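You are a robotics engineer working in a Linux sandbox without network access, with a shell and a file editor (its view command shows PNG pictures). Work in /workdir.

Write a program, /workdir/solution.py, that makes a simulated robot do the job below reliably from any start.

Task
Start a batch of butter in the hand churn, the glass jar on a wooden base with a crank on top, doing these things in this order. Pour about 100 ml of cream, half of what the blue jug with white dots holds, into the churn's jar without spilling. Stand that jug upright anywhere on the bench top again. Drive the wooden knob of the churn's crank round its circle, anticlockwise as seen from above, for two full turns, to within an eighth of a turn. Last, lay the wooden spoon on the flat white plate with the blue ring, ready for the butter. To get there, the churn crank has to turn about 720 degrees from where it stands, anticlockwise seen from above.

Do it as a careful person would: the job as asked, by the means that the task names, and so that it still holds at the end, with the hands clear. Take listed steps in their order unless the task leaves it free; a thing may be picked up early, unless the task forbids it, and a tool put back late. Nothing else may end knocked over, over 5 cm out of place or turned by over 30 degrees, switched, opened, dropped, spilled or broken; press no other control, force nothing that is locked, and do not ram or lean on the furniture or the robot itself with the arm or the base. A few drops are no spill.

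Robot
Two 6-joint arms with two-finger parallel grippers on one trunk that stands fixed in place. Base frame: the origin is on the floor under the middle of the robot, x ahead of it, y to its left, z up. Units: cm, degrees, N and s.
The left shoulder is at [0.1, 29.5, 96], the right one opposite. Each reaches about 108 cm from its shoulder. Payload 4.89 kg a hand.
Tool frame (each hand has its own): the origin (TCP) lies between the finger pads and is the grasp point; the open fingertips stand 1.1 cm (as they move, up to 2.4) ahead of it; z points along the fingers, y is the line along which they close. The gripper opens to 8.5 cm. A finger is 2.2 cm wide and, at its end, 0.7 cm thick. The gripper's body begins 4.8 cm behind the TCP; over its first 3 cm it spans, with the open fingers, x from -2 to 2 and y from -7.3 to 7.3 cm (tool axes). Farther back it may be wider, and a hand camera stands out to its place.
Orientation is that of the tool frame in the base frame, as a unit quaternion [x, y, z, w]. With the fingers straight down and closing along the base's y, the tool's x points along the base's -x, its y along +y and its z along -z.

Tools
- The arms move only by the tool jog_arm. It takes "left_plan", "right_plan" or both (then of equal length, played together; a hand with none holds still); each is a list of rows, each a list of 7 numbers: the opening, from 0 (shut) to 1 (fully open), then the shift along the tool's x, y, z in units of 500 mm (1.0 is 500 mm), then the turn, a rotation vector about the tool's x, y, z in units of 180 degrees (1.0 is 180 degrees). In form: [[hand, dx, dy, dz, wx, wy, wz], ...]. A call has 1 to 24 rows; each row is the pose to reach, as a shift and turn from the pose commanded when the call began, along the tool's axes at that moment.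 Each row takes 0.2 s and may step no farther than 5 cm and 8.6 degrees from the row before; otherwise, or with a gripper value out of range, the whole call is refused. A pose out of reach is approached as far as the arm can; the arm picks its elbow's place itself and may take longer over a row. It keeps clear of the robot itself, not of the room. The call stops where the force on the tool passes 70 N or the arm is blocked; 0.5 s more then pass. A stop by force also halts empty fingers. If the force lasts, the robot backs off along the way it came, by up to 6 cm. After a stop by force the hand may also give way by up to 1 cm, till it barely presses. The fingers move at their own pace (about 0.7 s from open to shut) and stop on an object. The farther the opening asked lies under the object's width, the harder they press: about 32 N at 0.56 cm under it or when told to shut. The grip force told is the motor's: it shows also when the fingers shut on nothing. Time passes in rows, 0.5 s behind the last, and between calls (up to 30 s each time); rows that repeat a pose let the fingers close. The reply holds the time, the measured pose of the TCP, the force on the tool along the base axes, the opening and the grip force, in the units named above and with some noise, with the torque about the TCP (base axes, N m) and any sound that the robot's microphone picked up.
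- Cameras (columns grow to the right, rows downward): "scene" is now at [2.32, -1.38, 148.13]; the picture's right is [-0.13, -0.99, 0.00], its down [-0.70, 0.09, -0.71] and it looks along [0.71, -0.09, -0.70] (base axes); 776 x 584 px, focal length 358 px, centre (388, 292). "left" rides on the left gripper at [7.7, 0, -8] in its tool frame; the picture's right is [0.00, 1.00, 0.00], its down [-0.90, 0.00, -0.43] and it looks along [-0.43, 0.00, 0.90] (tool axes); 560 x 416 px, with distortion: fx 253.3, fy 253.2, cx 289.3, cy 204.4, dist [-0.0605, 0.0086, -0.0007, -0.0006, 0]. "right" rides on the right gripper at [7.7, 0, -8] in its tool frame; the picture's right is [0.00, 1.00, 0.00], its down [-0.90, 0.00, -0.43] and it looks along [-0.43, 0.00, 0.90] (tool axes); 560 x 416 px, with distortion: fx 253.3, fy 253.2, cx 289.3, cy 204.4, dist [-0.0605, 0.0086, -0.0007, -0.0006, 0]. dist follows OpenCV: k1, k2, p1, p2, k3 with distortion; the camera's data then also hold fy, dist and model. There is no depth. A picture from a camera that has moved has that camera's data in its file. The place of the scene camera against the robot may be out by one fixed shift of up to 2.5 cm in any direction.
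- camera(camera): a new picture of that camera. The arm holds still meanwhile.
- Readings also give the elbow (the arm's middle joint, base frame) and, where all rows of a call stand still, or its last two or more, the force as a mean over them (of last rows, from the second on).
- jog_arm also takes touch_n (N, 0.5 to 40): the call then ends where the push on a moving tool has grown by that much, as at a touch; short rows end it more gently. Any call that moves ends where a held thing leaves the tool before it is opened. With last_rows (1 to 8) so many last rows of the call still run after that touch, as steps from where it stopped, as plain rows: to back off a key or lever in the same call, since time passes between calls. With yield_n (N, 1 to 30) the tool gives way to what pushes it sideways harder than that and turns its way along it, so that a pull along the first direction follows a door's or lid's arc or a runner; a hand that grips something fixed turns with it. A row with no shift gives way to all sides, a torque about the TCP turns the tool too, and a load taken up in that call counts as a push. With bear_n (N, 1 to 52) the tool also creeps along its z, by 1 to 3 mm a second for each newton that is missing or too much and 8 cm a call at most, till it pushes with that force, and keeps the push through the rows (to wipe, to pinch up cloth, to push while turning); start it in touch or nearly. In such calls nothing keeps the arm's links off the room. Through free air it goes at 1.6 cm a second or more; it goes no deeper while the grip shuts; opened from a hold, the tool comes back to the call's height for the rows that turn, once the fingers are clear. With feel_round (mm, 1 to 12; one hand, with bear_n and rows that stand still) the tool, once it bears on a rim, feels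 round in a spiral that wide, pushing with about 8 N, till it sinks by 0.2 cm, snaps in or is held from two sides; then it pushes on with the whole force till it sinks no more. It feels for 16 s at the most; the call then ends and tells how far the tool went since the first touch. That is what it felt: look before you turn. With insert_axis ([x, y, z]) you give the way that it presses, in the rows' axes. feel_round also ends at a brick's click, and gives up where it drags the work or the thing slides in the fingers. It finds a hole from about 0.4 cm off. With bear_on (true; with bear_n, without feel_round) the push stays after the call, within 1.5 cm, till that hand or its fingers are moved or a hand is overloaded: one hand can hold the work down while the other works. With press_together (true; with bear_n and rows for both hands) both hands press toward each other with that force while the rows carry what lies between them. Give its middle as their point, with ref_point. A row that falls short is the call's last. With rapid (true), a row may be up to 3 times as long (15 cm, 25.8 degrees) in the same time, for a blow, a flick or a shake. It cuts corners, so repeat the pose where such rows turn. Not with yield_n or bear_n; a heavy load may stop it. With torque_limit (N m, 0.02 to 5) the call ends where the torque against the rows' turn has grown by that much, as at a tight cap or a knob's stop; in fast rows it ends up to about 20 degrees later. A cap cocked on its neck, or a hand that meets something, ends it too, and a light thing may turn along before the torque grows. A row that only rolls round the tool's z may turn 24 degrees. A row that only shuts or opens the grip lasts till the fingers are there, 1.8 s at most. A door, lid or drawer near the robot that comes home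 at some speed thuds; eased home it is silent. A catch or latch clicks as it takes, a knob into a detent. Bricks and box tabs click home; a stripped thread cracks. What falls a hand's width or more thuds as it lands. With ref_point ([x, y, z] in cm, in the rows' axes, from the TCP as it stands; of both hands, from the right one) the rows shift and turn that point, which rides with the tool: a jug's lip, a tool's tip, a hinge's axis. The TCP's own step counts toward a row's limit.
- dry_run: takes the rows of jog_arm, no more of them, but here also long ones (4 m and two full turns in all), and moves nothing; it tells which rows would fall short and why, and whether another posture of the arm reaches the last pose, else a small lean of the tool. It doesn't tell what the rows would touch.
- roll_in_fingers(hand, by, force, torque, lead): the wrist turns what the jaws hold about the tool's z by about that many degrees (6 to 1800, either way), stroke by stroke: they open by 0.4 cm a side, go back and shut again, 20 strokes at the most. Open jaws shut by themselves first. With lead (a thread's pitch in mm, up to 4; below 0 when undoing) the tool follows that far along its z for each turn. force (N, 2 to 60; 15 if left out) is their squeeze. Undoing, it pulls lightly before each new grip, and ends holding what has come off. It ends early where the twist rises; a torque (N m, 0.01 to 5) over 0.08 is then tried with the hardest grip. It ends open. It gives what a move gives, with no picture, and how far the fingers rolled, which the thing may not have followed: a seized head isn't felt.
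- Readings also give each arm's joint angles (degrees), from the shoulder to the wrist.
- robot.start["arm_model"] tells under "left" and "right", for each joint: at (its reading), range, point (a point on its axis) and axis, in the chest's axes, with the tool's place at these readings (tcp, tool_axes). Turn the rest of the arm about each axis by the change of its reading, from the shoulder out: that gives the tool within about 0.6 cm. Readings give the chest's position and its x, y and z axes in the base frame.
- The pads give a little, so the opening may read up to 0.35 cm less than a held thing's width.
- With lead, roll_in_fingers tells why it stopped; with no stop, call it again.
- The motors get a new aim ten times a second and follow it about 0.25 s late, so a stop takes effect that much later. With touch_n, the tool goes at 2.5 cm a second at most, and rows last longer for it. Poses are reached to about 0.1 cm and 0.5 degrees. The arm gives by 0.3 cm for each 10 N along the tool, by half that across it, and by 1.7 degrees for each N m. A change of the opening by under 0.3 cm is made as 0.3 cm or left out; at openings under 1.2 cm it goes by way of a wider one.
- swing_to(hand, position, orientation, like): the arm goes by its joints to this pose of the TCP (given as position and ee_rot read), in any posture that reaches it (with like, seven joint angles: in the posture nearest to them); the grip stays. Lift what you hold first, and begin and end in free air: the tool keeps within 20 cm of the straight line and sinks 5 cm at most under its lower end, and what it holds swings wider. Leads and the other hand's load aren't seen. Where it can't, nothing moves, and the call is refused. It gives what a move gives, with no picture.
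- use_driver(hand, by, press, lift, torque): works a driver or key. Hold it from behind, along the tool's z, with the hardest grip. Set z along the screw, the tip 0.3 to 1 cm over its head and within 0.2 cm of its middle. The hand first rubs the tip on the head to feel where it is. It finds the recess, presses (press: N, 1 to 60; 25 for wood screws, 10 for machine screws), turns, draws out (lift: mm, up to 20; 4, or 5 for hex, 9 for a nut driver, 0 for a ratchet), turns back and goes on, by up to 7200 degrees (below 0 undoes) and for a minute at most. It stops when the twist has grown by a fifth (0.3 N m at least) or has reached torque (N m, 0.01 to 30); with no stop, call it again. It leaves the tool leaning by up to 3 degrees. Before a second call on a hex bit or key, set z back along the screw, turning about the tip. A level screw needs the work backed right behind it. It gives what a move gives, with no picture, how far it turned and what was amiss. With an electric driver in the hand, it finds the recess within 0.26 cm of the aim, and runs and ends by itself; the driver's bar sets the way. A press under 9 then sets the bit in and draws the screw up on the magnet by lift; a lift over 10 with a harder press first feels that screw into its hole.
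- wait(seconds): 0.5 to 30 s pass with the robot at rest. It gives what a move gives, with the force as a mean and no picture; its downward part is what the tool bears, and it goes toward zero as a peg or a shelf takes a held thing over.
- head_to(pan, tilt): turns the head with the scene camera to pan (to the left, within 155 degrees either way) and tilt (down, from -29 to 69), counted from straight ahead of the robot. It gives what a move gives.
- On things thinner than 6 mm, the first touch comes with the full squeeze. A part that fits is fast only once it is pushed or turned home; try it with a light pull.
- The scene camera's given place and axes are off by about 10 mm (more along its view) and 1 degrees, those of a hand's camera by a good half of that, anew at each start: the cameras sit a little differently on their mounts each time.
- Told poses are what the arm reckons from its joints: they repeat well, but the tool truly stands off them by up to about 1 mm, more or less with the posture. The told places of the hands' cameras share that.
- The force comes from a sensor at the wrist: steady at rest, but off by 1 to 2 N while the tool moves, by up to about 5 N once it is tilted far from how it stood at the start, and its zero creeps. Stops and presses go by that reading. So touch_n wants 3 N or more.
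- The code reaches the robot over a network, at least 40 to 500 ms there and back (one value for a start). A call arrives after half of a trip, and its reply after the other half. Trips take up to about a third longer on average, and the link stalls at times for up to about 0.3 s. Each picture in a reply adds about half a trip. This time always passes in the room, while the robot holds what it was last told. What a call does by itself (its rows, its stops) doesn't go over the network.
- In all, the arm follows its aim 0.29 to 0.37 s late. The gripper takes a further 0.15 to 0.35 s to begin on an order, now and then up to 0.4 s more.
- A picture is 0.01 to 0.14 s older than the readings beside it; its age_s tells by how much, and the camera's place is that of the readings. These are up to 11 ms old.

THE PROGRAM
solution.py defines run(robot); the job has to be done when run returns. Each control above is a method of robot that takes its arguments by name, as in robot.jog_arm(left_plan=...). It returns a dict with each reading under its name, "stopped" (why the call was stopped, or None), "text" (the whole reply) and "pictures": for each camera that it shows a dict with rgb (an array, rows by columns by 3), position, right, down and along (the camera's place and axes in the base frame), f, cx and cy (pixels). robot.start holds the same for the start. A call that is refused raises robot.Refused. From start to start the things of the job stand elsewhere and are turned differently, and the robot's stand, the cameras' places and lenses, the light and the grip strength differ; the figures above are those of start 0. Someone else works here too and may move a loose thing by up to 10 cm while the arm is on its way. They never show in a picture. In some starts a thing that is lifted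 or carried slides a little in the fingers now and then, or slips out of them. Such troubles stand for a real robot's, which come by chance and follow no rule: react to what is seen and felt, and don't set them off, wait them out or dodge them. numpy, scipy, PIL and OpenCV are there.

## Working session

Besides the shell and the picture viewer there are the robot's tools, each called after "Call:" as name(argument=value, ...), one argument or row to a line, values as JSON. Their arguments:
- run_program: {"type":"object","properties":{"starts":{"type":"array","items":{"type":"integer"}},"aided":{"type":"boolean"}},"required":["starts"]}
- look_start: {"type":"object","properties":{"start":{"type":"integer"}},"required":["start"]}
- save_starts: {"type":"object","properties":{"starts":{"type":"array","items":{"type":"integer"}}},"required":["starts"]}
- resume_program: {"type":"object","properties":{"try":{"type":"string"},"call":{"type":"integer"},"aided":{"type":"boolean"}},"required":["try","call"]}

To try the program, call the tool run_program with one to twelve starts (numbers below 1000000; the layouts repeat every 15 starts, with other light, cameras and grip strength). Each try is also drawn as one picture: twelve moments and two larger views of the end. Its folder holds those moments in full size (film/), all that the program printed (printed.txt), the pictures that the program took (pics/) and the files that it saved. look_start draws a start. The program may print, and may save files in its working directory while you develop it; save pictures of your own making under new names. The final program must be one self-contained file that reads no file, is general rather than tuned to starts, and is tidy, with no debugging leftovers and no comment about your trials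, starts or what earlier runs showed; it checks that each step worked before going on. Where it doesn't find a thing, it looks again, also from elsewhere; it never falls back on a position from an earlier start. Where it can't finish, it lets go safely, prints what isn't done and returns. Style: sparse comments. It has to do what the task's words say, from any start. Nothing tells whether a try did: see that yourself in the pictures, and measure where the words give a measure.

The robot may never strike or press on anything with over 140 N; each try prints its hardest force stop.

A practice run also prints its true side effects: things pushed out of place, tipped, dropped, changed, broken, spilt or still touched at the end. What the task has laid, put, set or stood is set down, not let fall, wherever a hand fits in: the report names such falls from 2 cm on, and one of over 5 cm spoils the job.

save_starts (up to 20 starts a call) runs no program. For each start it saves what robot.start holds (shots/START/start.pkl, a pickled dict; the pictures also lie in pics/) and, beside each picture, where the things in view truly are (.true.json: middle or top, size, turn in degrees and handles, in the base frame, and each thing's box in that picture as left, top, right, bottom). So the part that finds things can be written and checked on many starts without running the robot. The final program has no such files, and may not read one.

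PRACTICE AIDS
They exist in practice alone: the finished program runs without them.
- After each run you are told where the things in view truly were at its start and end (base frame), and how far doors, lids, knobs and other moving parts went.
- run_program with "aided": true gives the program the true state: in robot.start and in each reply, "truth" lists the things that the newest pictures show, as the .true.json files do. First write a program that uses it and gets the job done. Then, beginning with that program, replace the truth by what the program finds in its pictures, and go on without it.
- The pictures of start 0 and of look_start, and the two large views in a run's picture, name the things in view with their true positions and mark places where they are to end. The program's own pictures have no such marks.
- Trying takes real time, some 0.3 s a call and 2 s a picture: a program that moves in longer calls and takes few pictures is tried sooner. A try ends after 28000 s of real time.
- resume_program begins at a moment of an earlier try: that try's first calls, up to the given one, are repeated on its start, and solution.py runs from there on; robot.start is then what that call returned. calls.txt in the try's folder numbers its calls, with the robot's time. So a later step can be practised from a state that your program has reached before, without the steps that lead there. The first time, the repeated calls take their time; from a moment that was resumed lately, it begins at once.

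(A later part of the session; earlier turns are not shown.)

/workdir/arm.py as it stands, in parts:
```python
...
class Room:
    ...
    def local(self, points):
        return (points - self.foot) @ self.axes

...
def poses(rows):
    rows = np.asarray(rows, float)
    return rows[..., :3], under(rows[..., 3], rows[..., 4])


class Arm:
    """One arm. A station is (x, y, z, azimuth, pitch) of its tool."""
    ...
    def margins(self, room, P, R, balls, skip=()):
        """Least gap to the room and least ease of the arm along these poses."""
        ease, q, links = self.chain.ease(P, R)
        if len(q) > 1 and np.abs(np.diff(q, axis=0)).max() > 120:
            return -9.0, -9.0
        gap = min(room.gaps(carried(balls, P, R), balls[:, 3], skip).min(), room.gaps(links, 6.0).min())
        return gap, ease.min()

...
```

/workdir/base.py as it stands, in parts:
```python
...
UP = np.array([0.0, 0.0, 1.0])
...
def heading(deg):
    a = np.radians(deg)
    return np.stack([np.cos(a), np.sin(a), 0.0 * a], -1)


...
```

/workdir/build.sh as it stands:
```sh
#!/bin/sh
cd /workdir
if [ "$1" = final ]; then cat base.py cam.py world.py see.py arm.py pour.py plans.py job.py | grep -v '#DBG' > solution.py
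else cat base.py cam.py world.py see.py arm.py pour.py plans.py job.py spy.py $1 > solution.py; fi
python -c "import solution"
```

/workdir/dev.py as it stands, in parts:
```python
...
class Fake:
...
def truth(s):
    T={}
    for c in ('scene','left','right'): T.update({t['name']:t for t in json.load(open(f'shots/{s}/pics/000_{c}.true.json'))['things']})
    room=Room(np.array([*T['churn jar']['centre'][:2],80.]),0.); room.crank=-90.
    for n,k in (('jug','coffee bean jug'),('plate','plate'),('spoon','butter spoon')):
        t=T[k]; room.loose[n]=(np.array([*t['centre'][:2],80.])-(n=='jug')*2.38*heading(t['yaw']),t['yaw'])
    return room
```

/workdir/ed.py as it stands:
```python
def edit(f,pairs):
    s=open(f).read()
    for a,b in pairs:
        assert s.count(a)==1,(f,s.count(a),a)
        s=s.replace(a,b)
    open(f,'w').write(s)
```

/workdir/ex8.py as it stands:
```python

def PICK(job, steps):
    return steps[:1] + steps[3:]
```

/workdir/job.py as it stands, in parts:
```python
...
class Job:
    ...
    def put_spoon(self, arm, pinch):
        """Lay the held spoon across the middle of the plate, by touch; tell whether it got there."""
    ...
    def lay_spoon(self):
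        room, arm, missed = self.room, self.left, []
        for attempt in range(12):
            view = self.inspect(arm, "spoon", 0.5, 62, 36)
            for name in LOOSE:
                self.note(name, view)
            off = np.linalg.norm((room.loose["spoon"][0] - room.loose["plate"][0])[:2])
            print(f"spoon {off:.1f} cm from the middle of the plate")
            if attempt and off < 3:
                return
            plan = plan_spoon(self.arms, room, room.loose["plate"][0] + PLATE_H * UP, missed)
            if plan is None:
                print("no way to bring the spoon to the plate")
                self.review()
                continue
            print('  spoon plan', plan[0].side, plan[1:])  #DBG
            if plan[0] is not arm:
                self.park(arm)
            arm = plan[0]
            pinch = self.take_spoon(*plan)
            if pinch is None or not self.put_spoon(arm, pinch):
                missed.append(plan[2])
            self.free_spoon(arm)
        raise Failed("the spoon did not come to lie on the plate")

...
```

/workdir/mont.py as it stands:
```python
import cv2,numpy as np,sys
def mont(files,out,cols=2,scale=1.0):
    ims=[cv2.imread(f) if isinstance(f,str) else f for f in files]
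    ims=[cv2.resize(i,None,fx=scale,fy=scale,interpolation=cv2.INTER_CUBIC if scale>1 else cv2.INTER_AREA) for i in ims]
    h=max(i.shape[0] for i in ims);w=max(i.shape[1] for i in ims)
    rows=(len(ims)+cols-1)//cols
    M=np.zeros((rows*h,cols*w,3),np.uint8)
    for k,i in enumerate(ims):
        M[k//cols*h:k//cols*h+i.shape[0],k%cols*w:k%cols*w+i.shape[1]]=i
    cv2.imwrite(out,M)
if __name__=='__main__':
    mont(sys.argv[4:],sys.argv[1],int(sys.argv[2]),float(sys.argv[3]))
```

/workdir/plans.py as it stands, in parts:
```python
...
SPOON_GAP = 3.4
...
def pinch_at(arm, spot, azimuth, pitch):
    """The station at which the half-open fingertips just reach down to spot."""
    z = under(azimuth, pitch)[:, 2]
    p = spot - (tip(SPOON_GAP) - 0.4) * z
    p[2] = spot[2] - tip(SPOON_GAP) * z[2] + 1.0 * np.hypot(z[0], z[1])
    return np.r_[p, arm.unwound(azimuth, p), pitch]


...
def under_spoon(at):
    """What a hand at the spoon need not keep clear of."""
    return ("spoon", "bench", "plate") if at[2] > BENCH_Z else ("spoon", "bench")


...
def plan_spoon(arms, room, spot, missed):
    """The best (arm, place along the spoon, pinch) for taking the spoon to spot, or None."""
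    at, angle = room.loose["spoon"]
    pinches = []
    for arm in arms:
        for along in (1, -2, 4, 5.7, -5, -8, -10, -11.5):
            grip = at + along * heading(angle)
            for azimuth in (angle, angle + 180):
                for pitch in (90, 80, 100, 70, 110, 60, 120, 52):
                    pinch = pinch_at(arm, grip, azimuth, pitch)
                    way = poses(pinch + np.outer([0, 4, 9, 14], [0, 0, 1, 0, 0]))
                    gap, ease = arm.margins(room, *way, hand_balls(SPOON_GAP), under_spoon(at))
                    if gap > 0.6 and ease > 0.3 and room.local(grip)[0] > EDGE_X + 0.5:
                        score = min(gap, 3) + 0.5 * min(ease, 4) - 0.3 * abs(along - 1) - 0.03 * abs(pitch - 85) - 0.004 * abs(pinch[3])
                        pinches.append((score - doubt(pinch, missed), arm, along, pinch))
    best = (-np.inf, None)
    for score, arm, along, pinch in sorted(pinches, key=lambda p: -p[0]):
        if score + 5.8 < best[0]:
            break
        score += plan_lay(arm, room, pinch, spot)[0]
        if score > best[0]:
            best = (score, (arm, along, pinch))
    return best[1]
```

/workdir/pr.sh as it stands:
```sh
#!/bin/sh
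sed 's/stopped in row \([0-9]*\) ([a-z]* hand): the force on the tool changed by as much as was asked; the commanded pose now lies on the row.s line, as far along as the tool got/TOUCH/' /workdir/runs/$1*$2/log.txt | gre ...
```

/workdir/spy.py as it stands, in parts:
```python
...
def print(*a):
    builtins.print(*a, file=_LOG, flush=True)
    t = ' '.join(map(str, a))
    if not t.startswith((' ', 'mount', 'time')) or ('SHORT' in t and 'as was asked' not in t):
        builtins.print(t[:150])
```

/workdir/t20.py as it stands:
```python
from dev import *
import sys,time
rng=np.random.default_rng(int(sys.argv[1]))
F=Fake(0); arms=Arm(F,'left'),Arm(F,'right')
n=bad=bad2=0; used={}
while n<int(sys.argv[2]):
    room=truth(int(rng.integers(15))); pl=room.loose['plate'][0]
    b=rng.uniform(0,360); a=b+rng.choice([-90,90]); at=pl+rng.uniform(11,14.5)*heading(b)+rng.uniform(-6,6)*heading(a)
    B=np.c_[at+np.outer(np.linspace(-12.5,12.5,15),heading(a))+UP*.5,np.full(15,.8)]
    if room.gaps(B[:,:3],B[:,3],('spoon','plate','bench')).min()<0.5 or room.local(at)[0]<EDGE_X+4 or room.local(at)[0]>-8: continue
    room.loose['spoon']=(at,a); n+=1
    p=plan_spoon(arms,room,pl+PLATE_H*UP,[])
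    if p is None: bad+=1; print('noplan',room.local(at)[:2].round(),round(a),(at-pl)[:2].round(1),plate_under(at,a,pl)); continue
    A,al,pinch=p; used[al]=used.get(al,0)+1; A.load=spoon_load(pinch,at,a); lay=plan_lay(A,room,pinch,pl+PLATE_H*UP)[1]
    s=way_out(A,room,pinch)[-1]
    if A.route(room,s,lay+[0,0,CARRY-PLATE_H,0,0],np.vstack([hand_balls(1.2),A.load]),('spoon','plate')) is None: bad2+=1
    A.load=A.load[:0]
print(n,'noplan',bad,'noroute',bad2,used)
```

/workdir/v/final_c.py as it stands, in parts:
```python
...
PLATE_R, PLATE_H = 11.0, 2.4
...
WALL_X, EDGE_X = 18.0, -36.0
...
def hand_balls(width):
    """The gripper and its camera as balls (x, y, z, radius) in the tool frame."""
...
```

```bash
cd /workdir && ./build.sh ex8.py && for s in 0 10 13; do tail -1 runs/026_start$s/calls.txt; done; for s in 0 10 13; do grep -n head_to runs/026_start$s/calls.txt | head -1; done
```

```text
207 361.6 s jog_arm
213 388.2 s jog_arm
131 249.3 s jog_arm
111:111 223.8 s head_to
108:108 216.5 s head_to
26:26 60.2 s head_to
```

Call:
resume_program(
  try="026_start0",
  call=111,
  aided=true,
)

```text
start 0: the program ran to its end; ended at 277 s after 28 calls; force stops 0; side effects: none; picture: runs/027_start0/film.png
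truly, at the start (base frame, cm): coffee bean jug middle [78.8, 29.0, 84.5], turned 155.0 degrees; churn jar middle [93.0, 10.0, 89.3], turned -90.0 degrees; dairy bench top [84.0, -32.0, 80.0], turned -90.0 degrees; churn crank middle [93.0, 6.9, 98.8], turned to 0.0 degrees (shut 0.0, open 360.0); butter spoon middle [63.1, 8.0, 80.4], turned 169.0 degrees; plate middle [75.3, -22.1, 81.2], turned -110.0 degrees
truly, at the end (base frame, cm): coffee bean jug middle [78.8, 29.0, 84.5], turned 155.0 degrees; churn jar middle [93.0, 10.0, 89.3], turned -90.0 degrees; dairy bench top [84.0, -32.0, 80.0], turned -90.0 degrees; churn crank middle [93.0, 6.9, 98.8], turned to 0.0 degrees (shut 0.0, open 360.0); butter spoon middle [74.9, -21.8, 82.8], turned -101.0 degrees; plate middle [75.3, -22.1, 81.2], turned -110.0 degrees
truly, parts that move: churn crank turns from 0 (shut) to 360 (open) degrees: 0 at the start, 0 to 0 on the way, 0 at the end; separator crank turns from 0 (shut) to 360 (open) degrees: 0 at the start, 0 to 0 on the way, 0 at the end; separator cock turns from 0 (shut) to 90 (open) degrees: 0 at the start, 0 to 0 on the way, 0 at the end; second dairy drawer slides from 0 (shut) to 374 (open) mm: -0 at the start, -0 to -0 on the way, -0 at the end; third dairy drawer slides from 0 (shut) to 374 (open) mm: 0 at the start, 0 to 0 on the way, 0 at the end; cheese press lever turns from 0 (shut) to 108 (open) degrees: -0 at the start, -0 to -0 on the way, -0 at the end; incubator knob turns from 0 (shut) to 200 (open) degrees: 0 at the start, 0 to 0 on the way, 0 at the end
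spoon 11.5 cm from the middle of the plate
spoon 0.5 cm from the middle of the plate
```

Call:
resume_program(
  try="026_start10",
  call=108,
  aided=true,
)

```text
start 10: the program ran to its end; ended at 407 s after 116 calls; force stops 0; side effects: none; picture: runs/028_start10/film.png
truly, at the start (base frame, cm): coffee bean jug middle [50.8, 38.2, 84.5], turned -130.0 degrees; churn jar middle [83.0, 5.0, 89.3], turned -90.0 degrees; dairy bench top [74.0, -37.0, 80.0], turned -90.0 degrees; churn crank middle [83.0, 1.9, 98.8], turned to 0.0 degrees (shut 0.0, open 360.0); butter spoon middle [57.2, 1.8, 80.4], turned -9.0 degrees; plate middle [62.3, -23.9, 81.2], turned -119.0 degrees
truly, at the end (base frame, cm): coffee bean jug middle [50.8, 38.2, 84.5], turned -130.0 degrees; churn jar middle [83.0, 5.0, 89.3], turned -90.0 degrees; dairy bench top [74.0, -37.0, 80.0], turned -90.0 degrees; churn crank middle [83.0, 1.9, 98.8], turned to 0.0 degrees (shut 0.0, open 360.0); butter spoon middle [52.2, -14.9, 80.4], turned 48.0 degrees; plate middle [62.3, -23.9, 81.2], turned -118.0 degrees; separator cock middle [70.3, 54.6, 112.2], turned to 0.0 degrees (shut 0.0, open 90.0); incubator knob middle [71.7, -67.0, 107.5], turned to 0.0 degrees (shut 0.0, open 200.0)
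truly, parts that move: churn crank turns from 0 (shut) to 360 (open) degrees: 0 at the start, 0 to 0 on the way, 0 at the end; incubator knob turns from 0 (shut) to 200 (open) degrees: 0 at the start, 0 to 0 on the way, 0 at the end; separator crank turns from 0 (shut) to 360 (open) degrees: 0 at the start, 0 to 0 on the way, 0 at the end; separator cock turns from 0 (shut) to 90 (open) degrees: 0 at the start, 0 to 0 on the way, 0 at the end; second dairy drawer slides from 0 (shut) to 374 (open) mm: -0 at the start, -0 to -0 on the way, -0 at the end; cheese press lever turns from 0 (shut) to 108 (open) degrees: -0 at the start, -0 to -0 on the way, -0 at the end
spoon 13.2 cm from the middle of the plate
no way to bring the spoon to the plate
spoon 13.3 cm from the middle of the plate
no way to bring the spoon to the plate
spoon 13.3 cm from the middle of the plate
no way to bring the spoon to the plate
spoon 13.2 cm from the middle of the plate
no way to bring the spoon to the plate
spoon 13.3 cm from the middle of the plate
no way to bring the spoon to the plate
spoon 13.3 cm from the middle of the plate
no way to bring the spoon to the plate
spoon 13.2 cm from the middle of the plate
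no way to bring the spoon to the plate
spoon 13.2 cm from the middle of the plate
no way to bring the spoon to the plate
spoon 13.3 cm from the middle of the plate
no way to bring the spoon to the plate
spoon 13.2 cm from the middle of the plate
no way to bring the spoon to the plate
spoon 13.2 cm from the middle of the plate
no way to bring the spoon to the plate
spoon 13.2 cm from the middle of the plate
no way to bring the spoon to the plate
Stopped: the spoon did not come to lie on the plate. Not done: laying the spoon on the plate.
```

Call:
resume_program(
  try="026_start13",
  call=26,
  aided=true,
)

```text
start 13: the program ran to its end; ended at 115 s after 28 calls; force stops 0; side effects: none; picture: runs/029_start13/film.png
truly, at the start (base frame, cm): coffee bean jug middle [78.0, 25.9, 84.5], turned 10.0 degrees; churn jar middle [93.0, 10.0, 89.3], turned -90.0 degrees; dairy bench top [84.0, -32.0, 80.0], turned -90.0 degrees; churn crank middle [93.0, 6.9, 98.8], turned to 0.0 degrees (shut 0.0, open 360.0); butter spoon middle [63.0, 12.3, 80.4], turned 0.0 degrees; plate middle [70.0, -14.0, 81.2], turned -102.0 degrees
truly, at the end (base frame, cm): coffee bean jug middle [78.0, 25.9, 84.5], turned 10.0 degrees; churn jar middle [93.0, 10.0, 89.3], turned -90.0 degrees; dairy bench top [84.0, -32.0, 80.0], turned -90.0 degrees; churn crank middle [93.0, 6.9, 98.8], turned to 0.0 degrees (shut 0.0, open 360.0); butter spoon middle [70.0, -13.8, 82.8], turned -106.0 degrees; plate middle [70.0, -14.0, 81.2], turned -102.0 degrees
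truly, parts that move: churn crank turns from 0 (shut) to 360 (open) degrees: 0 at the start, 0 to 0 on the way, 0 at the end; separator crank turns from 0 (shut) to 360 (open) degrees: 0 at the start, 0 to 0 on the way, 0 at the end; separator cock turns from 0 (shut) to 90 (open) degrees: 0 at the start, 0 to 0 on the way, 0 at the end; second dairy drawer slides from 0 (shut) to 374 (open) mm: -0 at the start, -0 to -0 on the way, -0 at the end; cheese press lever turns from 0 (shut) to 108 (open) degrees: -0 at the start, -0 to -0 on the way, -0 at the end; incubator knob turns from 0 (shut) to 200 (open) degrees: 0 at the start, 0 to 0 on the way, 0 at the end
spoon 12.2 cm from the middle of the plate
spoon 0.4 cm from the middle of the plate
```

```bash
cd /workdir && grep -n "for along in" plans.py && ./pr.sh 028 _start10 | sed -n 1,16p; cat > t21.py <<'E'
from dev import *
F=Fake(0); arms=Arm(F,'left'),Arm(F,'right')
room=truth(10); at,angle=room.loose['spoon']=(np.array([52.2,-14.9,80.]),48.)
print(room.loose, room.foot)
for along in (1,-2,4,5.7,-5,-8,-10,-11.5):
    grip=at+along*heading(angle); best=[]
    for arm in arms:
        for az in (angle,angle+180):
            for pitch in (90,80,100,70,110,60,120,52):
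                pinch=pinch_at(arm,grip,az,pitch)
                gap,ease=arm.margins(room,*poses(pinch+np.outer([0,4,9,14],[0,0,1,0,0])),hand_balls(SPOON_GAP),under_spoon(at))
                best.append((round(float(min(gap,ease+0.3)),2),arm.side,az,pitch,round(float(gap),2),round(float(ease),1)))
    print(along,'from edge',round(float(room.local(grip)[0]-EDGE_X),1),max(best))
print(plan_spoon(arms,room,room.loose['plate'][0]+PLATE_H*UP,[]))
E
python t21.py; grep -h -A8 '"dairy bench"' shots/10/pics/000_scene.true.json | tr -d ' \n' | cut -c1-400
```

```text
107:        for along in (1, -2, 4, 5.7, -5, -8, -10, -11.5):
mount [-0.45  0.01  0.15 -0.03  0.29 -0.26] 0.9130434782608695
mount [ 0.16  0.42 -1.41 -0.06 -0.04  0.14] 0.8804347826086957
  see churn [0.49 0.25 0.45] [82.89  5.09 79.98] -0.11751865693600375 ERR [-0.11  0.09] 89.9 z 81.8 tilt 0
  see jug [0.29 0.33 0.51] [52.14 40.3  80.  ] -0.006459744932154038 ERR [-0.19  0.28] 130.0 z 80.0 tilt 0
  see plate [0.59 0.95 0.18] [ 62.23 -23.97  80.04] -8.896347720737804e-12 ERR [-0.07 -0.07] 118.0 z 80.0 tilt 0
  see spoon [0.65 0.78 0.79] [ 52.17 -15.09  80.  ] 48.065965630000385 ERR [-0.03 -0.19] 0.1 z 80.0 tilt 180
  see churn [0.47] [83.    5.01 79.98] -1.2671647071369572 ERR [-0.    0.01] 88.7 z 81.8 tilt 0
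  crank -89.91002490338495 0.9 TRUE now 0.0
time 223.3
  see spoon [0.73] [ 52.09 -15.01  79.98] 48.45740859173089 ERR [-0.11 -0.11] 0.5 z 80.0 tilt 180
  see jug [0.] None None 
  see plate [0.73] [ 62.15 -23.63  80.08] -9.113287210707066e-11 ERR [-0.15  0.27] 118.0 z 80.0 tilt 0
  see spoon [0.73] [ 52.09 -15.01  79.98] 48.45740859173089 ERR [-0.11 -0.11] 0.5 z 80.0 tilt 180
spoon 13.2 cm from the middle of the plate
no way to bring the spoon to the plate
  see jug [0.36 0.36 0.56] [52.37 40.11 80.  ] 0.3573509514670625 ERR [0.04 0.09] 130.4 z 80.0 tilt 0
{'jug': (array([52.33, 40.02, 80.  ]), -130.0), 'plate': (array([ 62.3, -23.9,  80. ]), -119.0), 'spoon': (array([ 52.2, -14.9,  80. ]), 48.0)} [83.  5. 80.]
1 from edge 5.9 (-0.5, 'right', 228.0, 52, -0.5, 3.2)
-2 from edge 3.9 (-0.39, 'right', 48.0, 52, -0.39, 4.5)
4 from edge 7.9 (0.05, 'right', 228.0, 52, 0.05, 3.0)
5.7 from edge 9.0 (0.67, 'right', 228.0, 52, 0.67, 2.9)
-5 from edge 1.9 (0.45, 'right', 48.0, 52, 0.45, 3.4)
-8 from edge -0.2 (1.9, 'right', 48.0, 52, 1.9, 2.3)
-10 from edge -1.5 (3.13, 'left', 48.0, 52, 3.13, 7.4)
-11.5 from edge -2.5 (4.15, 'left', 48.0, 52, 4.15, 6.7)
(<dev.Arm object at 0x7f8bcdbd5590>, 5.7, array([ 56.44, -10.19,  82.46,  48.  , 110.  ]))
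{"time_s":0.0,"things":[{"name":"coffeebeanjug","centre":[50.8,38.2,84.5],"size":[12.0,6.8,9.0],"yaw":-130.0,"tilt":0,"foot_top_z":[80.0,89.0],"handles":[[47.4,34.2,85.4]],"box":[240,312,280,363]},{"name":"churnjar","centre":[83.0,5.0,89.3],"size":[17.0,17.0,15.0],"yaw":-90.0,"tilt":0,"foot_top_z":[81.8,96.8],"box":[405,213,478,297]},{"name":"dairybench","top":[74.0,-37.0,80.0],"size":[224.0,54.0]
```

```bash
cd /workdir && for s in 027_start0 029_start13; do ./pr.sh ${s%%_*} _${s##*_} | grep -v "see \|mount"; echo; done
```

```text
  crank -89.43950579157502 0.975 TRUE now 0.0
time 231.2
spoon 11.5 cm from the middle of the plate
  spoon plan right (-11.5, array([ 76.48,  -7.1 ,  82.46,  34.75, 110.  ]))
  near 0.98 True 0.65 0.35 49 [-0.   -0.18 -0.  ] 214.29747944330742
  at ERR [ 0. -0.] -0.7 z 80.0 tilt 0
  near 0.95 True 0.53 0.16 38 [0.02 0.02 0.02] 214.33440983796186
  at ERR [0.02 0.02] -0.7 z 80.0 tilt 0
  touch TOUCH [-0.03  0.03  0.04] [-0.6  0.5  1.6]
  pinched 1.2 [-0.82  0.7   1.32]
  laid TOUCH [ 0.02 -0.04 -0.04] [-0.3  0.2  1.8]
spoon 0.5 cm from the middle of the plate
time 270.7

  crank -90.46540662457365 0.875 TRUE now 0.0
time 68.0
spoon 12.2 cm from the middle of the plate
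  spoon plan right (-11.5, array([84.37, -7.7 , 82.4 , 73.82, 80.  ]))
  near 0.99 True 0.32 0.25 32 [ 0.24 -0.12  0.01] 254.0302259546265
  at ERR [ 0.2  -0.05] 0.0 z 80.0 tilt 0
  near 0.99 True 0.37 0.24 30 [-0.06 -0.01  0.03] 254.16496725202913
  at ERR [ 0.14 -0.06] 0.2 z 80.0 tilt 0
  touch TOUCH [ 0.04 -0.01  0.04] [-0.1  0.8  0.9]
  pinched 1.18 [0.02 0.31 0.57]
  laid TOUCH [-0.02  0.01  0.01] [0.2 0.2 2. ]
spoon 0.4 cm from the middle of the plate
time 108.2
```

```bash
cd /workdir && python - <<'E'
from ed import edit
edit('plans.py',[
("""                    if gap > 0.6 and ease > 0.3 and room.local(grip)[0] > EDGE_X + 0.5:
                        score = min(gap, 3) + 0.5""","""                    if gap > 0.15 and ease > 0.3 and room.local(grip)[0] > EDGE_X + 0.5:
                        score = min(6 * gap - 4, gap, 3) + 0.5"""),
])
E
python t20.py 1 120 && ./build.sh ex8.py && echo built
```

```text
noplan [ -9. -30.] 104 [11.8 -0.7] 0.0
noplan [-31. -28.] 362 [ -4.  -11.4] 0.0
noplan [ -9. -29.] 99 [11.2 -0.4] 0.0
120 noplan 3 noroute 0 {-10: 15, 5.7: 38, -5: 16, -8: 23, -11.5: 17, -2: 3, 4: 5}
built
```

Call:
resume_program(
  try="026_start10",
  call=108,
  aided=true,
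)

```text
start 10: the program ran to its end; ended at 267 s after 28 calls; force stops 0; side effects: none; picture: runs/030_start10/film.png
truly, at the start (base frame, cm): coffee bean jug middle [50.8, 38.2, 84.5], turned -130.0 degrees; churn jar middle [83.0, 5.0, 89.3], turned -90.0 degrees; dairy bench top [74.0, -37.0, 80.0], turned -90.0 degrees; churn crank middle [83.0, 1.9, 98.8], turned to 0.0 degrees (shut 0.0, open 360.0); butter spoon middle [57.2, 1.8, 80.4], turned -9.0 degrees; plate middle [62.3, -23.9, 81.2], turned -119.0 degrees
truly, at the end (base frame, cm): coffee bean jug middle [50.8, 38.2, 84.5], turned -130.0 degrees; churn jar middle [83.0, 5.0, 89.3], turned -90.0 degrees; dairy bench top [74.0, -37.0, 80.0], turned -90.0 degrees; churn crank middle [83.0, 1.9, 98.8], turned to 0.0 degrees (shut 0.0, open 360.0); butter spoon middle [62.7, -23.0, 82.8], turned 48.0 degrees; plate middle [62.3, -23.9, 81.2], turned -118.0 degrees; separator cock middle [70.3, 54.6, 112.2], turned to 0.0 degrees (shut 0.0, open 90.0); incubator knob middle [71.7, -67.0, 107.5], turned to 0.0 degrees (shut 0.0, open 200.0)
truly, parts that move: churn crank turns from 0 (shut) to 360 (open) degrees: 0 at the start, 0 to 0 on the way, 0 at the end; separator cock turns from 0 (shut) to 90 (open) degrees: 0 at the start, 0 to 0 on the way, 0 at the end; incubator knob turns from 0 (shut) to 200 (open) degrees: 0 at the start, 0 to 0 on the way, 0 at the end; separator crank turns from 0 (shut) to 360 (open) degrees: 0 at the start, 0 to 0 on the way, 0 at the end; second dairy drawer slides from 0 (shut) to 374 (open) mm: -0 at the start, -0 to -0 on the way, -0 at the end; cheese press lever turns from 0 (shut) to 108 (open) degrees: -0 at the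 start, -0 to -0 on the way, -0 at the end
spoon 13.2 cm from the middle of the plate
spoon 0.6 cm from the middle of the plate
```

```bash
cd /workdir && python - <<'E'
import glob
from mont import mont
p=sorted(glob.glob('runs/024_start86/pics/*.png'))[-9:]
print(p)
mont(p,'/tmp/m.png',3,0.9)
E
tail -42 runs/024_start86/calls.txt | paste - - - -
```

```text
['runs/024_start86/pics/071_left.png', 'runs/024_start86/pics/074_left.png', 'runs/024_start86/pics/083_left.png', 'runs/024_start86/pics/090_left.png', 'runs/024_start86/pics/092_left.png', 'runs/024_start86/pics/095_left.png', 'runs/024_start86/pics/097_left.png', 'runs/024_start86/pics/105_left.png', 'runs/024_start86/pics/112_left.png']
48 147.3 s jog_arm	49 147.5 s camera	50 150.0 s jog_arm	51 150.2 s camera
52 155.1 s jog_arm	53 155.3 s camera	54 157.4 s jog_arm	55 157.6 s camera
56 159.9 s jog_arm	57 162.2 s jog_arm	58 163.6 s jog_arm	59 165.8 s jog_arm
60 168.0 s jog_arm	61 172.6 s jog_arm	62 172.8 s camera	63 177.2 s jog_arm
64 179.0 s jog_arm	65 181.0 s jog_arm	66 183.0 s jog_arm	67 186.0 s jog_arm
68 186.2 s camera	69 188.6 s jog_arm	70 188.8 s camera	71 195.3 s jog_arm
72 195.4 s camera	73 197.5 s jog_arm	74 197.7 s camera	75 200.0 s jog_arm
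76 202.2 s jog_arm	77 203.6 s jog_arm	78 205.2 s jog_arm	79 207.0 s jog_arm
80 208.8 s jog_arm	81 209.0 s camera	82 212.3 s jog_arm	83 213.9 s jog_arm
84 215.7 s jog_arm	85 217.8 s jog_arm	86 222.6 s jog_arm	87 222.8 s camera
88 228.6 s jog_arm	89 230.1 s jog_arm		
```

View /tmp/m.png

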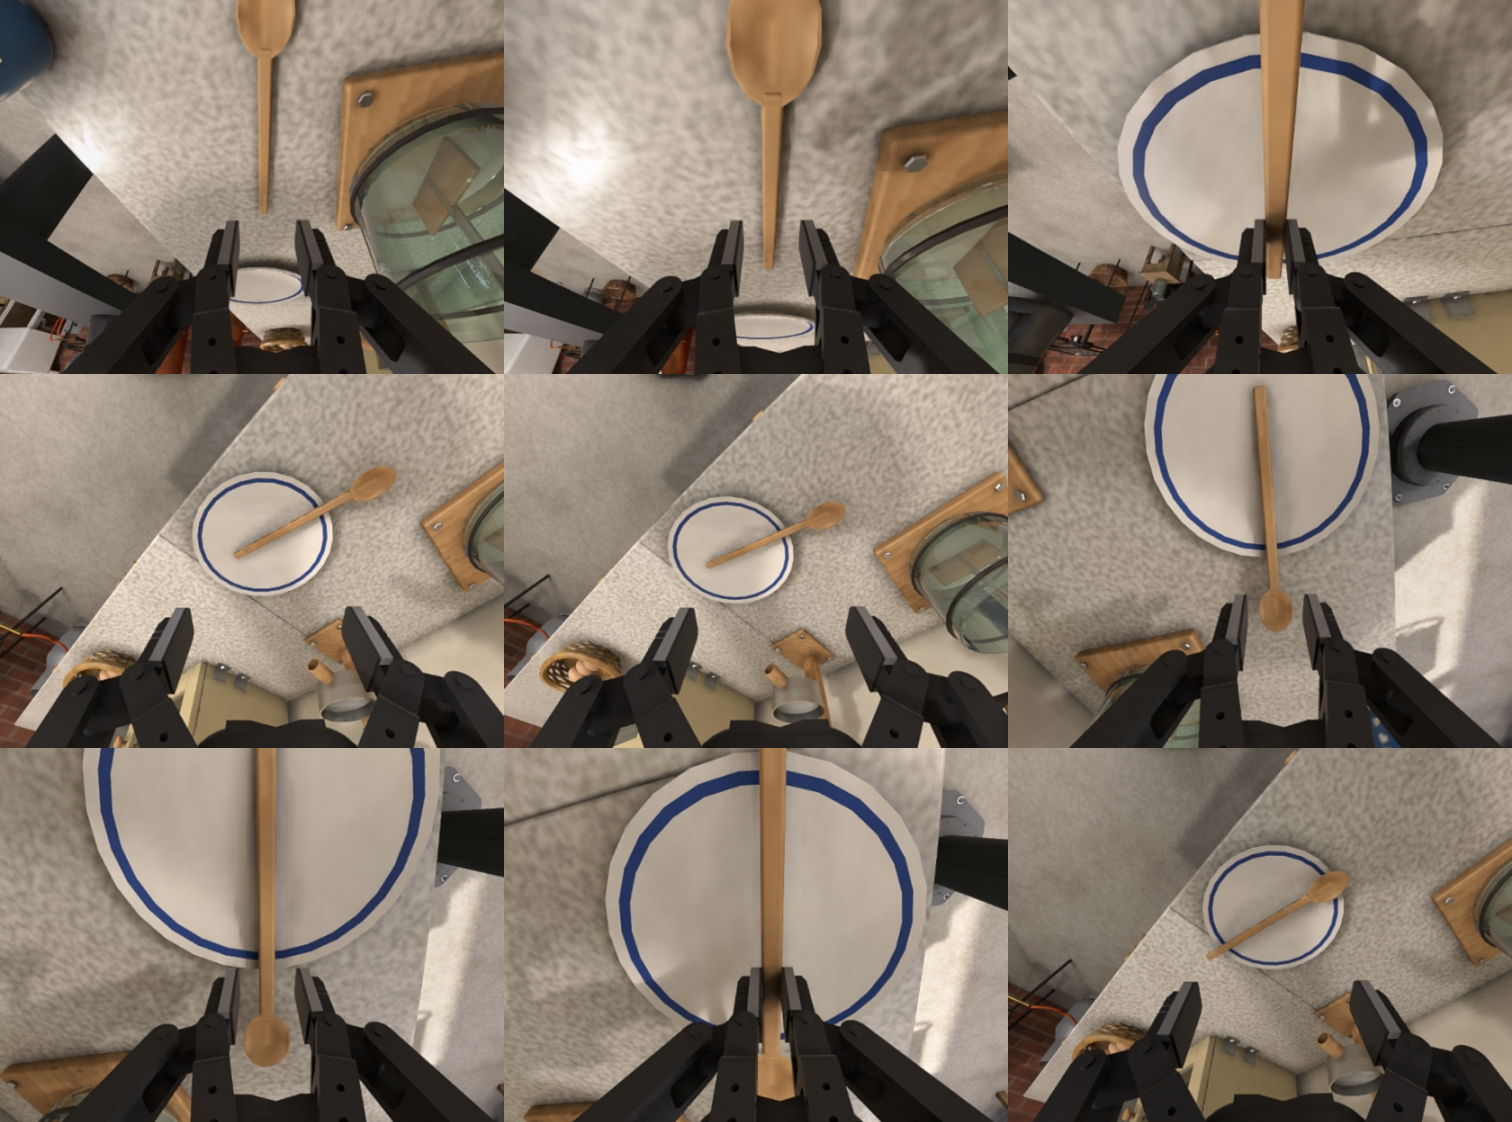

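```bash
cd /workdir && python - <<'E'
from ed import edit
edit('job.py',[
("""        room, arm, missed = self.room, self.left, []
        for attempt in range(12):
""","""        room, arm, missed, laid = self.room, self.left, [], False
        for _ in range(12):
"""),
("            if attempt and off < 3:\n","            if laid and off < 3:\n"),
("""            if pinch is None or not self.put_spoon(arm, pinch):
""","""            laid = pinch is not None and self.put_spoon(arm, pinch)
            if not laid:
"""),
])
E
./build.sh final && cp solution.py v/final_d.py && diff v/final_c.py solution.py; echo ---; grep -n "DBG\|open(\|TRUTH\|truth\|SPY\|PICK" solution.py; echo "comments:"; grep -n "#" solution.py; echo "prints:"; grep -n "print(" solution.py; sed -n '/def lay_spoon/,$p' solution.py
```

```text
3c3
< from itertools import chain, islice
---
> from itertools import chain, islice, product
314c314
< BOWL = lathe([0.35, 0.7], [1, 1]) * [2.9, 2.1, 1] + [10.1, 0, 0]
---
> BOWL = lathe([-0.05, 0.3], [1, 1]) * [2.9, 2.1, 1] + [10.1, 0, 0]
355c355
< def spoon_parts():
---
> def spoon_parts(flat=True):
358c358
<     bowl = np.vstack([ring(r) for r in (1, 1.6)]) * [1.4, 1, 1] + [10.1, 0, 0]
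---
>     bowl = np.vstack([ring(r) for r in (1, 1.6)]) * [1.4, flat, 1] + [10.1, 0, 0]
389,393c389,395
< def spoon_edges(view):
<     stem = [segment((-13, -0.3, 0.4), (-13, 0.3, 0.4), (1, 0, 0), 4)]
<     for s in (-1, 1):
<         z = 0.1 if s * view.c[1] > 0 else 0.7
<         stem.append(segment((-12.5, 0.57 * s, z), (6.5, 0.57 * s, z), (0, -s, 0), 20))
---
> def spoon_edges(view, height=0.4, roll=0):
>     view = view.within(height * UP, turn([1, 0, 0], roll))
>     across = unit([0, view.c[2], -view.c[1]])
>     stem = [segment(-0.3 * across - [13, 0, 0], 0.3 * across - [13, 0, 0], (1, 0, 0), 4)]
>     for out in (across, -across):
>         corner = np.sign(out) * [0, 0.57, 0.3]
>         stem.append(segment(corner - [12.5, 0, 0], corner + [6.5, 0, 0], -out, 20))
397a400,403
> def spoon_on_its_side(view):
>     return spoon_edges(view, 0.6, 90)
> 
> 
404c410
<          "plate": (spot_plate, plate_edges), "spoon": (spot_spoon, spoon_edges)}
---
>          "plate": (spot_plate, plate_edges), "spoon": (spot_spoon, spoon_edges, spoon_on_its_side)}
424c430
<     spot, edges = KINDS[name]
---
>     spot, *outlines = KINDS[name]
429c435,437
<     if last is not None and name != "spoon":
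---
>     if name == "spoon":
>         starts.append((0.9 * starts[0][0], peak, angle + 180))
>     elif last is not None:
433c441
<     for score, at, angle in starts:
---
>     for (score, at, angle), edges in product(starts, outlines):
448c456,458
<     found, angle, _ = refine(spoon_edges, [view], at, angle, (1, 1, 0.03, 3))
---
>     flat, rolled = (refine(edges, [view], at, angle, (1, 1, 0.03, 3)) for edges in KINDS["spoon"][1:])
>     is_flat = flat[2] > 0.9 * rolled[2]
>     found, angle, _ = flat if is_flat else rolled
450c460
<                                   for points, _ in spoon_parts())
---
>                                   for points, _ in spoon_parts(is_flat))
1006c1016
<         for along in (1, -2, 4, -5):
---
>         for along in (1, -2, 4, 5.7, -5, -8, -10, -11.5):
1013,1014c1023,1024
<                     if gap > 0.6 and ease > 0.3 and room.local(grip)[0] > EDGE_X + 0.5:
<                         score = min(gap, 3) + 0.5 * min(ease, 4) - 0.3 * abs(along - 1) - 0.03 * abs(pitch - 85) - 0.004 * abs(pinch[3])
---
>                     if gap > 0.15 and ease > 0.3 and room.local(grip)[0] > EDGE_X + 0.5:
>                         score = min(6 * gap - 4, gap, 3) + 0.5 * min(ease, 4) - 0.3 * abs(along - 1) - 0.03 * abs(pitch - 85) - 0.004 * abs(pinch[3])
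1467,1468c1477,1478
<         room, arm, missed = self.room, self.left, []
<         for attempt in range(12):
---
>         room, arm, missed, laid = self.room, self.left, [], False
>         for _ in range(12):
1474c1484
<             if attempt and off < 3:
---
>             if laid and off < 3:
1485c1495,1496
<             if pinch is None or not self.put_spoon(arm, pinch):
---
>             laid = pinch is not None and self.put_spoon(arm, pinch)
>             if not laid:
---
comments:
240:# Sizes of the things, in cm.
248:# What is screwed to the bench or belongs to the separator, from the foot of the churn's axis.
1039:LAG = 7.8  # Cream is slow: degrees of tilt beyond the one at which it would come to rest.
1050:    # Finding things
1085:        # The head's camera, the last of three, is the least exact.
1166:    # The cream
1340:    # The crank
1406:    # The spoon
prints:
1204:            print("no grip on the jug from which it can be poured")
1311:            print(trouble)
1333:            print(f"{full - left:.0f} ml of {full:.0f} ml poured")
1401:            print(f"crank turned by {done:.0f} degrees")
1431:            print("the spoon was not reached where it had been seen")
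1440:        print("the spoon did not come up with the fingers")
1469:                print("the spoon slipped out of the fingers")
1483:            print(f"spoon {off:.1f} cm from the middle of the plate")
1488:                print("no way to bring the spoon to the plate")
1525:        print(f"Stopped: {trouble}. Not done: {'; '.join(name for name, _ in steps)}.")
    def lay_spoon(self):
        room, arm, missed, laid = self.room, self.left, [], False
        for _ in range(12):
            view = self.inspect(arm, "spoon", 0.5, 62, 36)
            for name in LOOSE:
                self.note(name, view)
            off = np.linalg.norm((room.loose["spoon"][0] - room.loose["plate"][0])[:2])
            print(f"spoon {off:.1f} cm from the middle of the plate")
            if laid and off < 3:
                return
            plan = plan_spoon(self.arms, room, room.loose["plate"][0] + PLATE_H * UP, missed)
            if plan is None:
                print("no way to bring the spoon to the plate")
                self.review()
                continue
            if plan[0] is not arm:
                self.park(arm)
            arm = plan[0]
            pinch = self.take_spoon(*plan)
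            laid = pinch is not None and self.put_spoon(arm, pinch)
            if not laid:
                missed.append(plan[2])
            self.free_spoon(arm)
        raise Failed("the spoon did not come to lie on the plate")

    def clear_hands(self):
        if self.hold and self.has_jug():
            try:
                self.stand_jug()
            except Failed:
                if self.has_jug():
                    self.left.shift(-30 * UP, step=0.4, touch_n=5)
            self.let_go_of_jug()
        for arm in self.arms:
            if len(arm.load):
                self.free_spoon(arm)
            if self.room:
                self.park(arm)


def run(robot):
    job = Job(robot)
    steps = [("finding the things", job.survey), ("pouring the cream and standing the jug", job.pour_cream),
             ("turning the crank", job.turn_crank), ("laying the spoon on the plate", job.lay_spoon)]
    try:
        while steps:
            steps[0][1]()
            steps.pop(0)
    except (Failed, robot.Refused) as trouble:
        print(f"Stopped: {trouble}. Not done: {'; '.join(name for name, _ in steps)}.")
    job.clear_hands()
```

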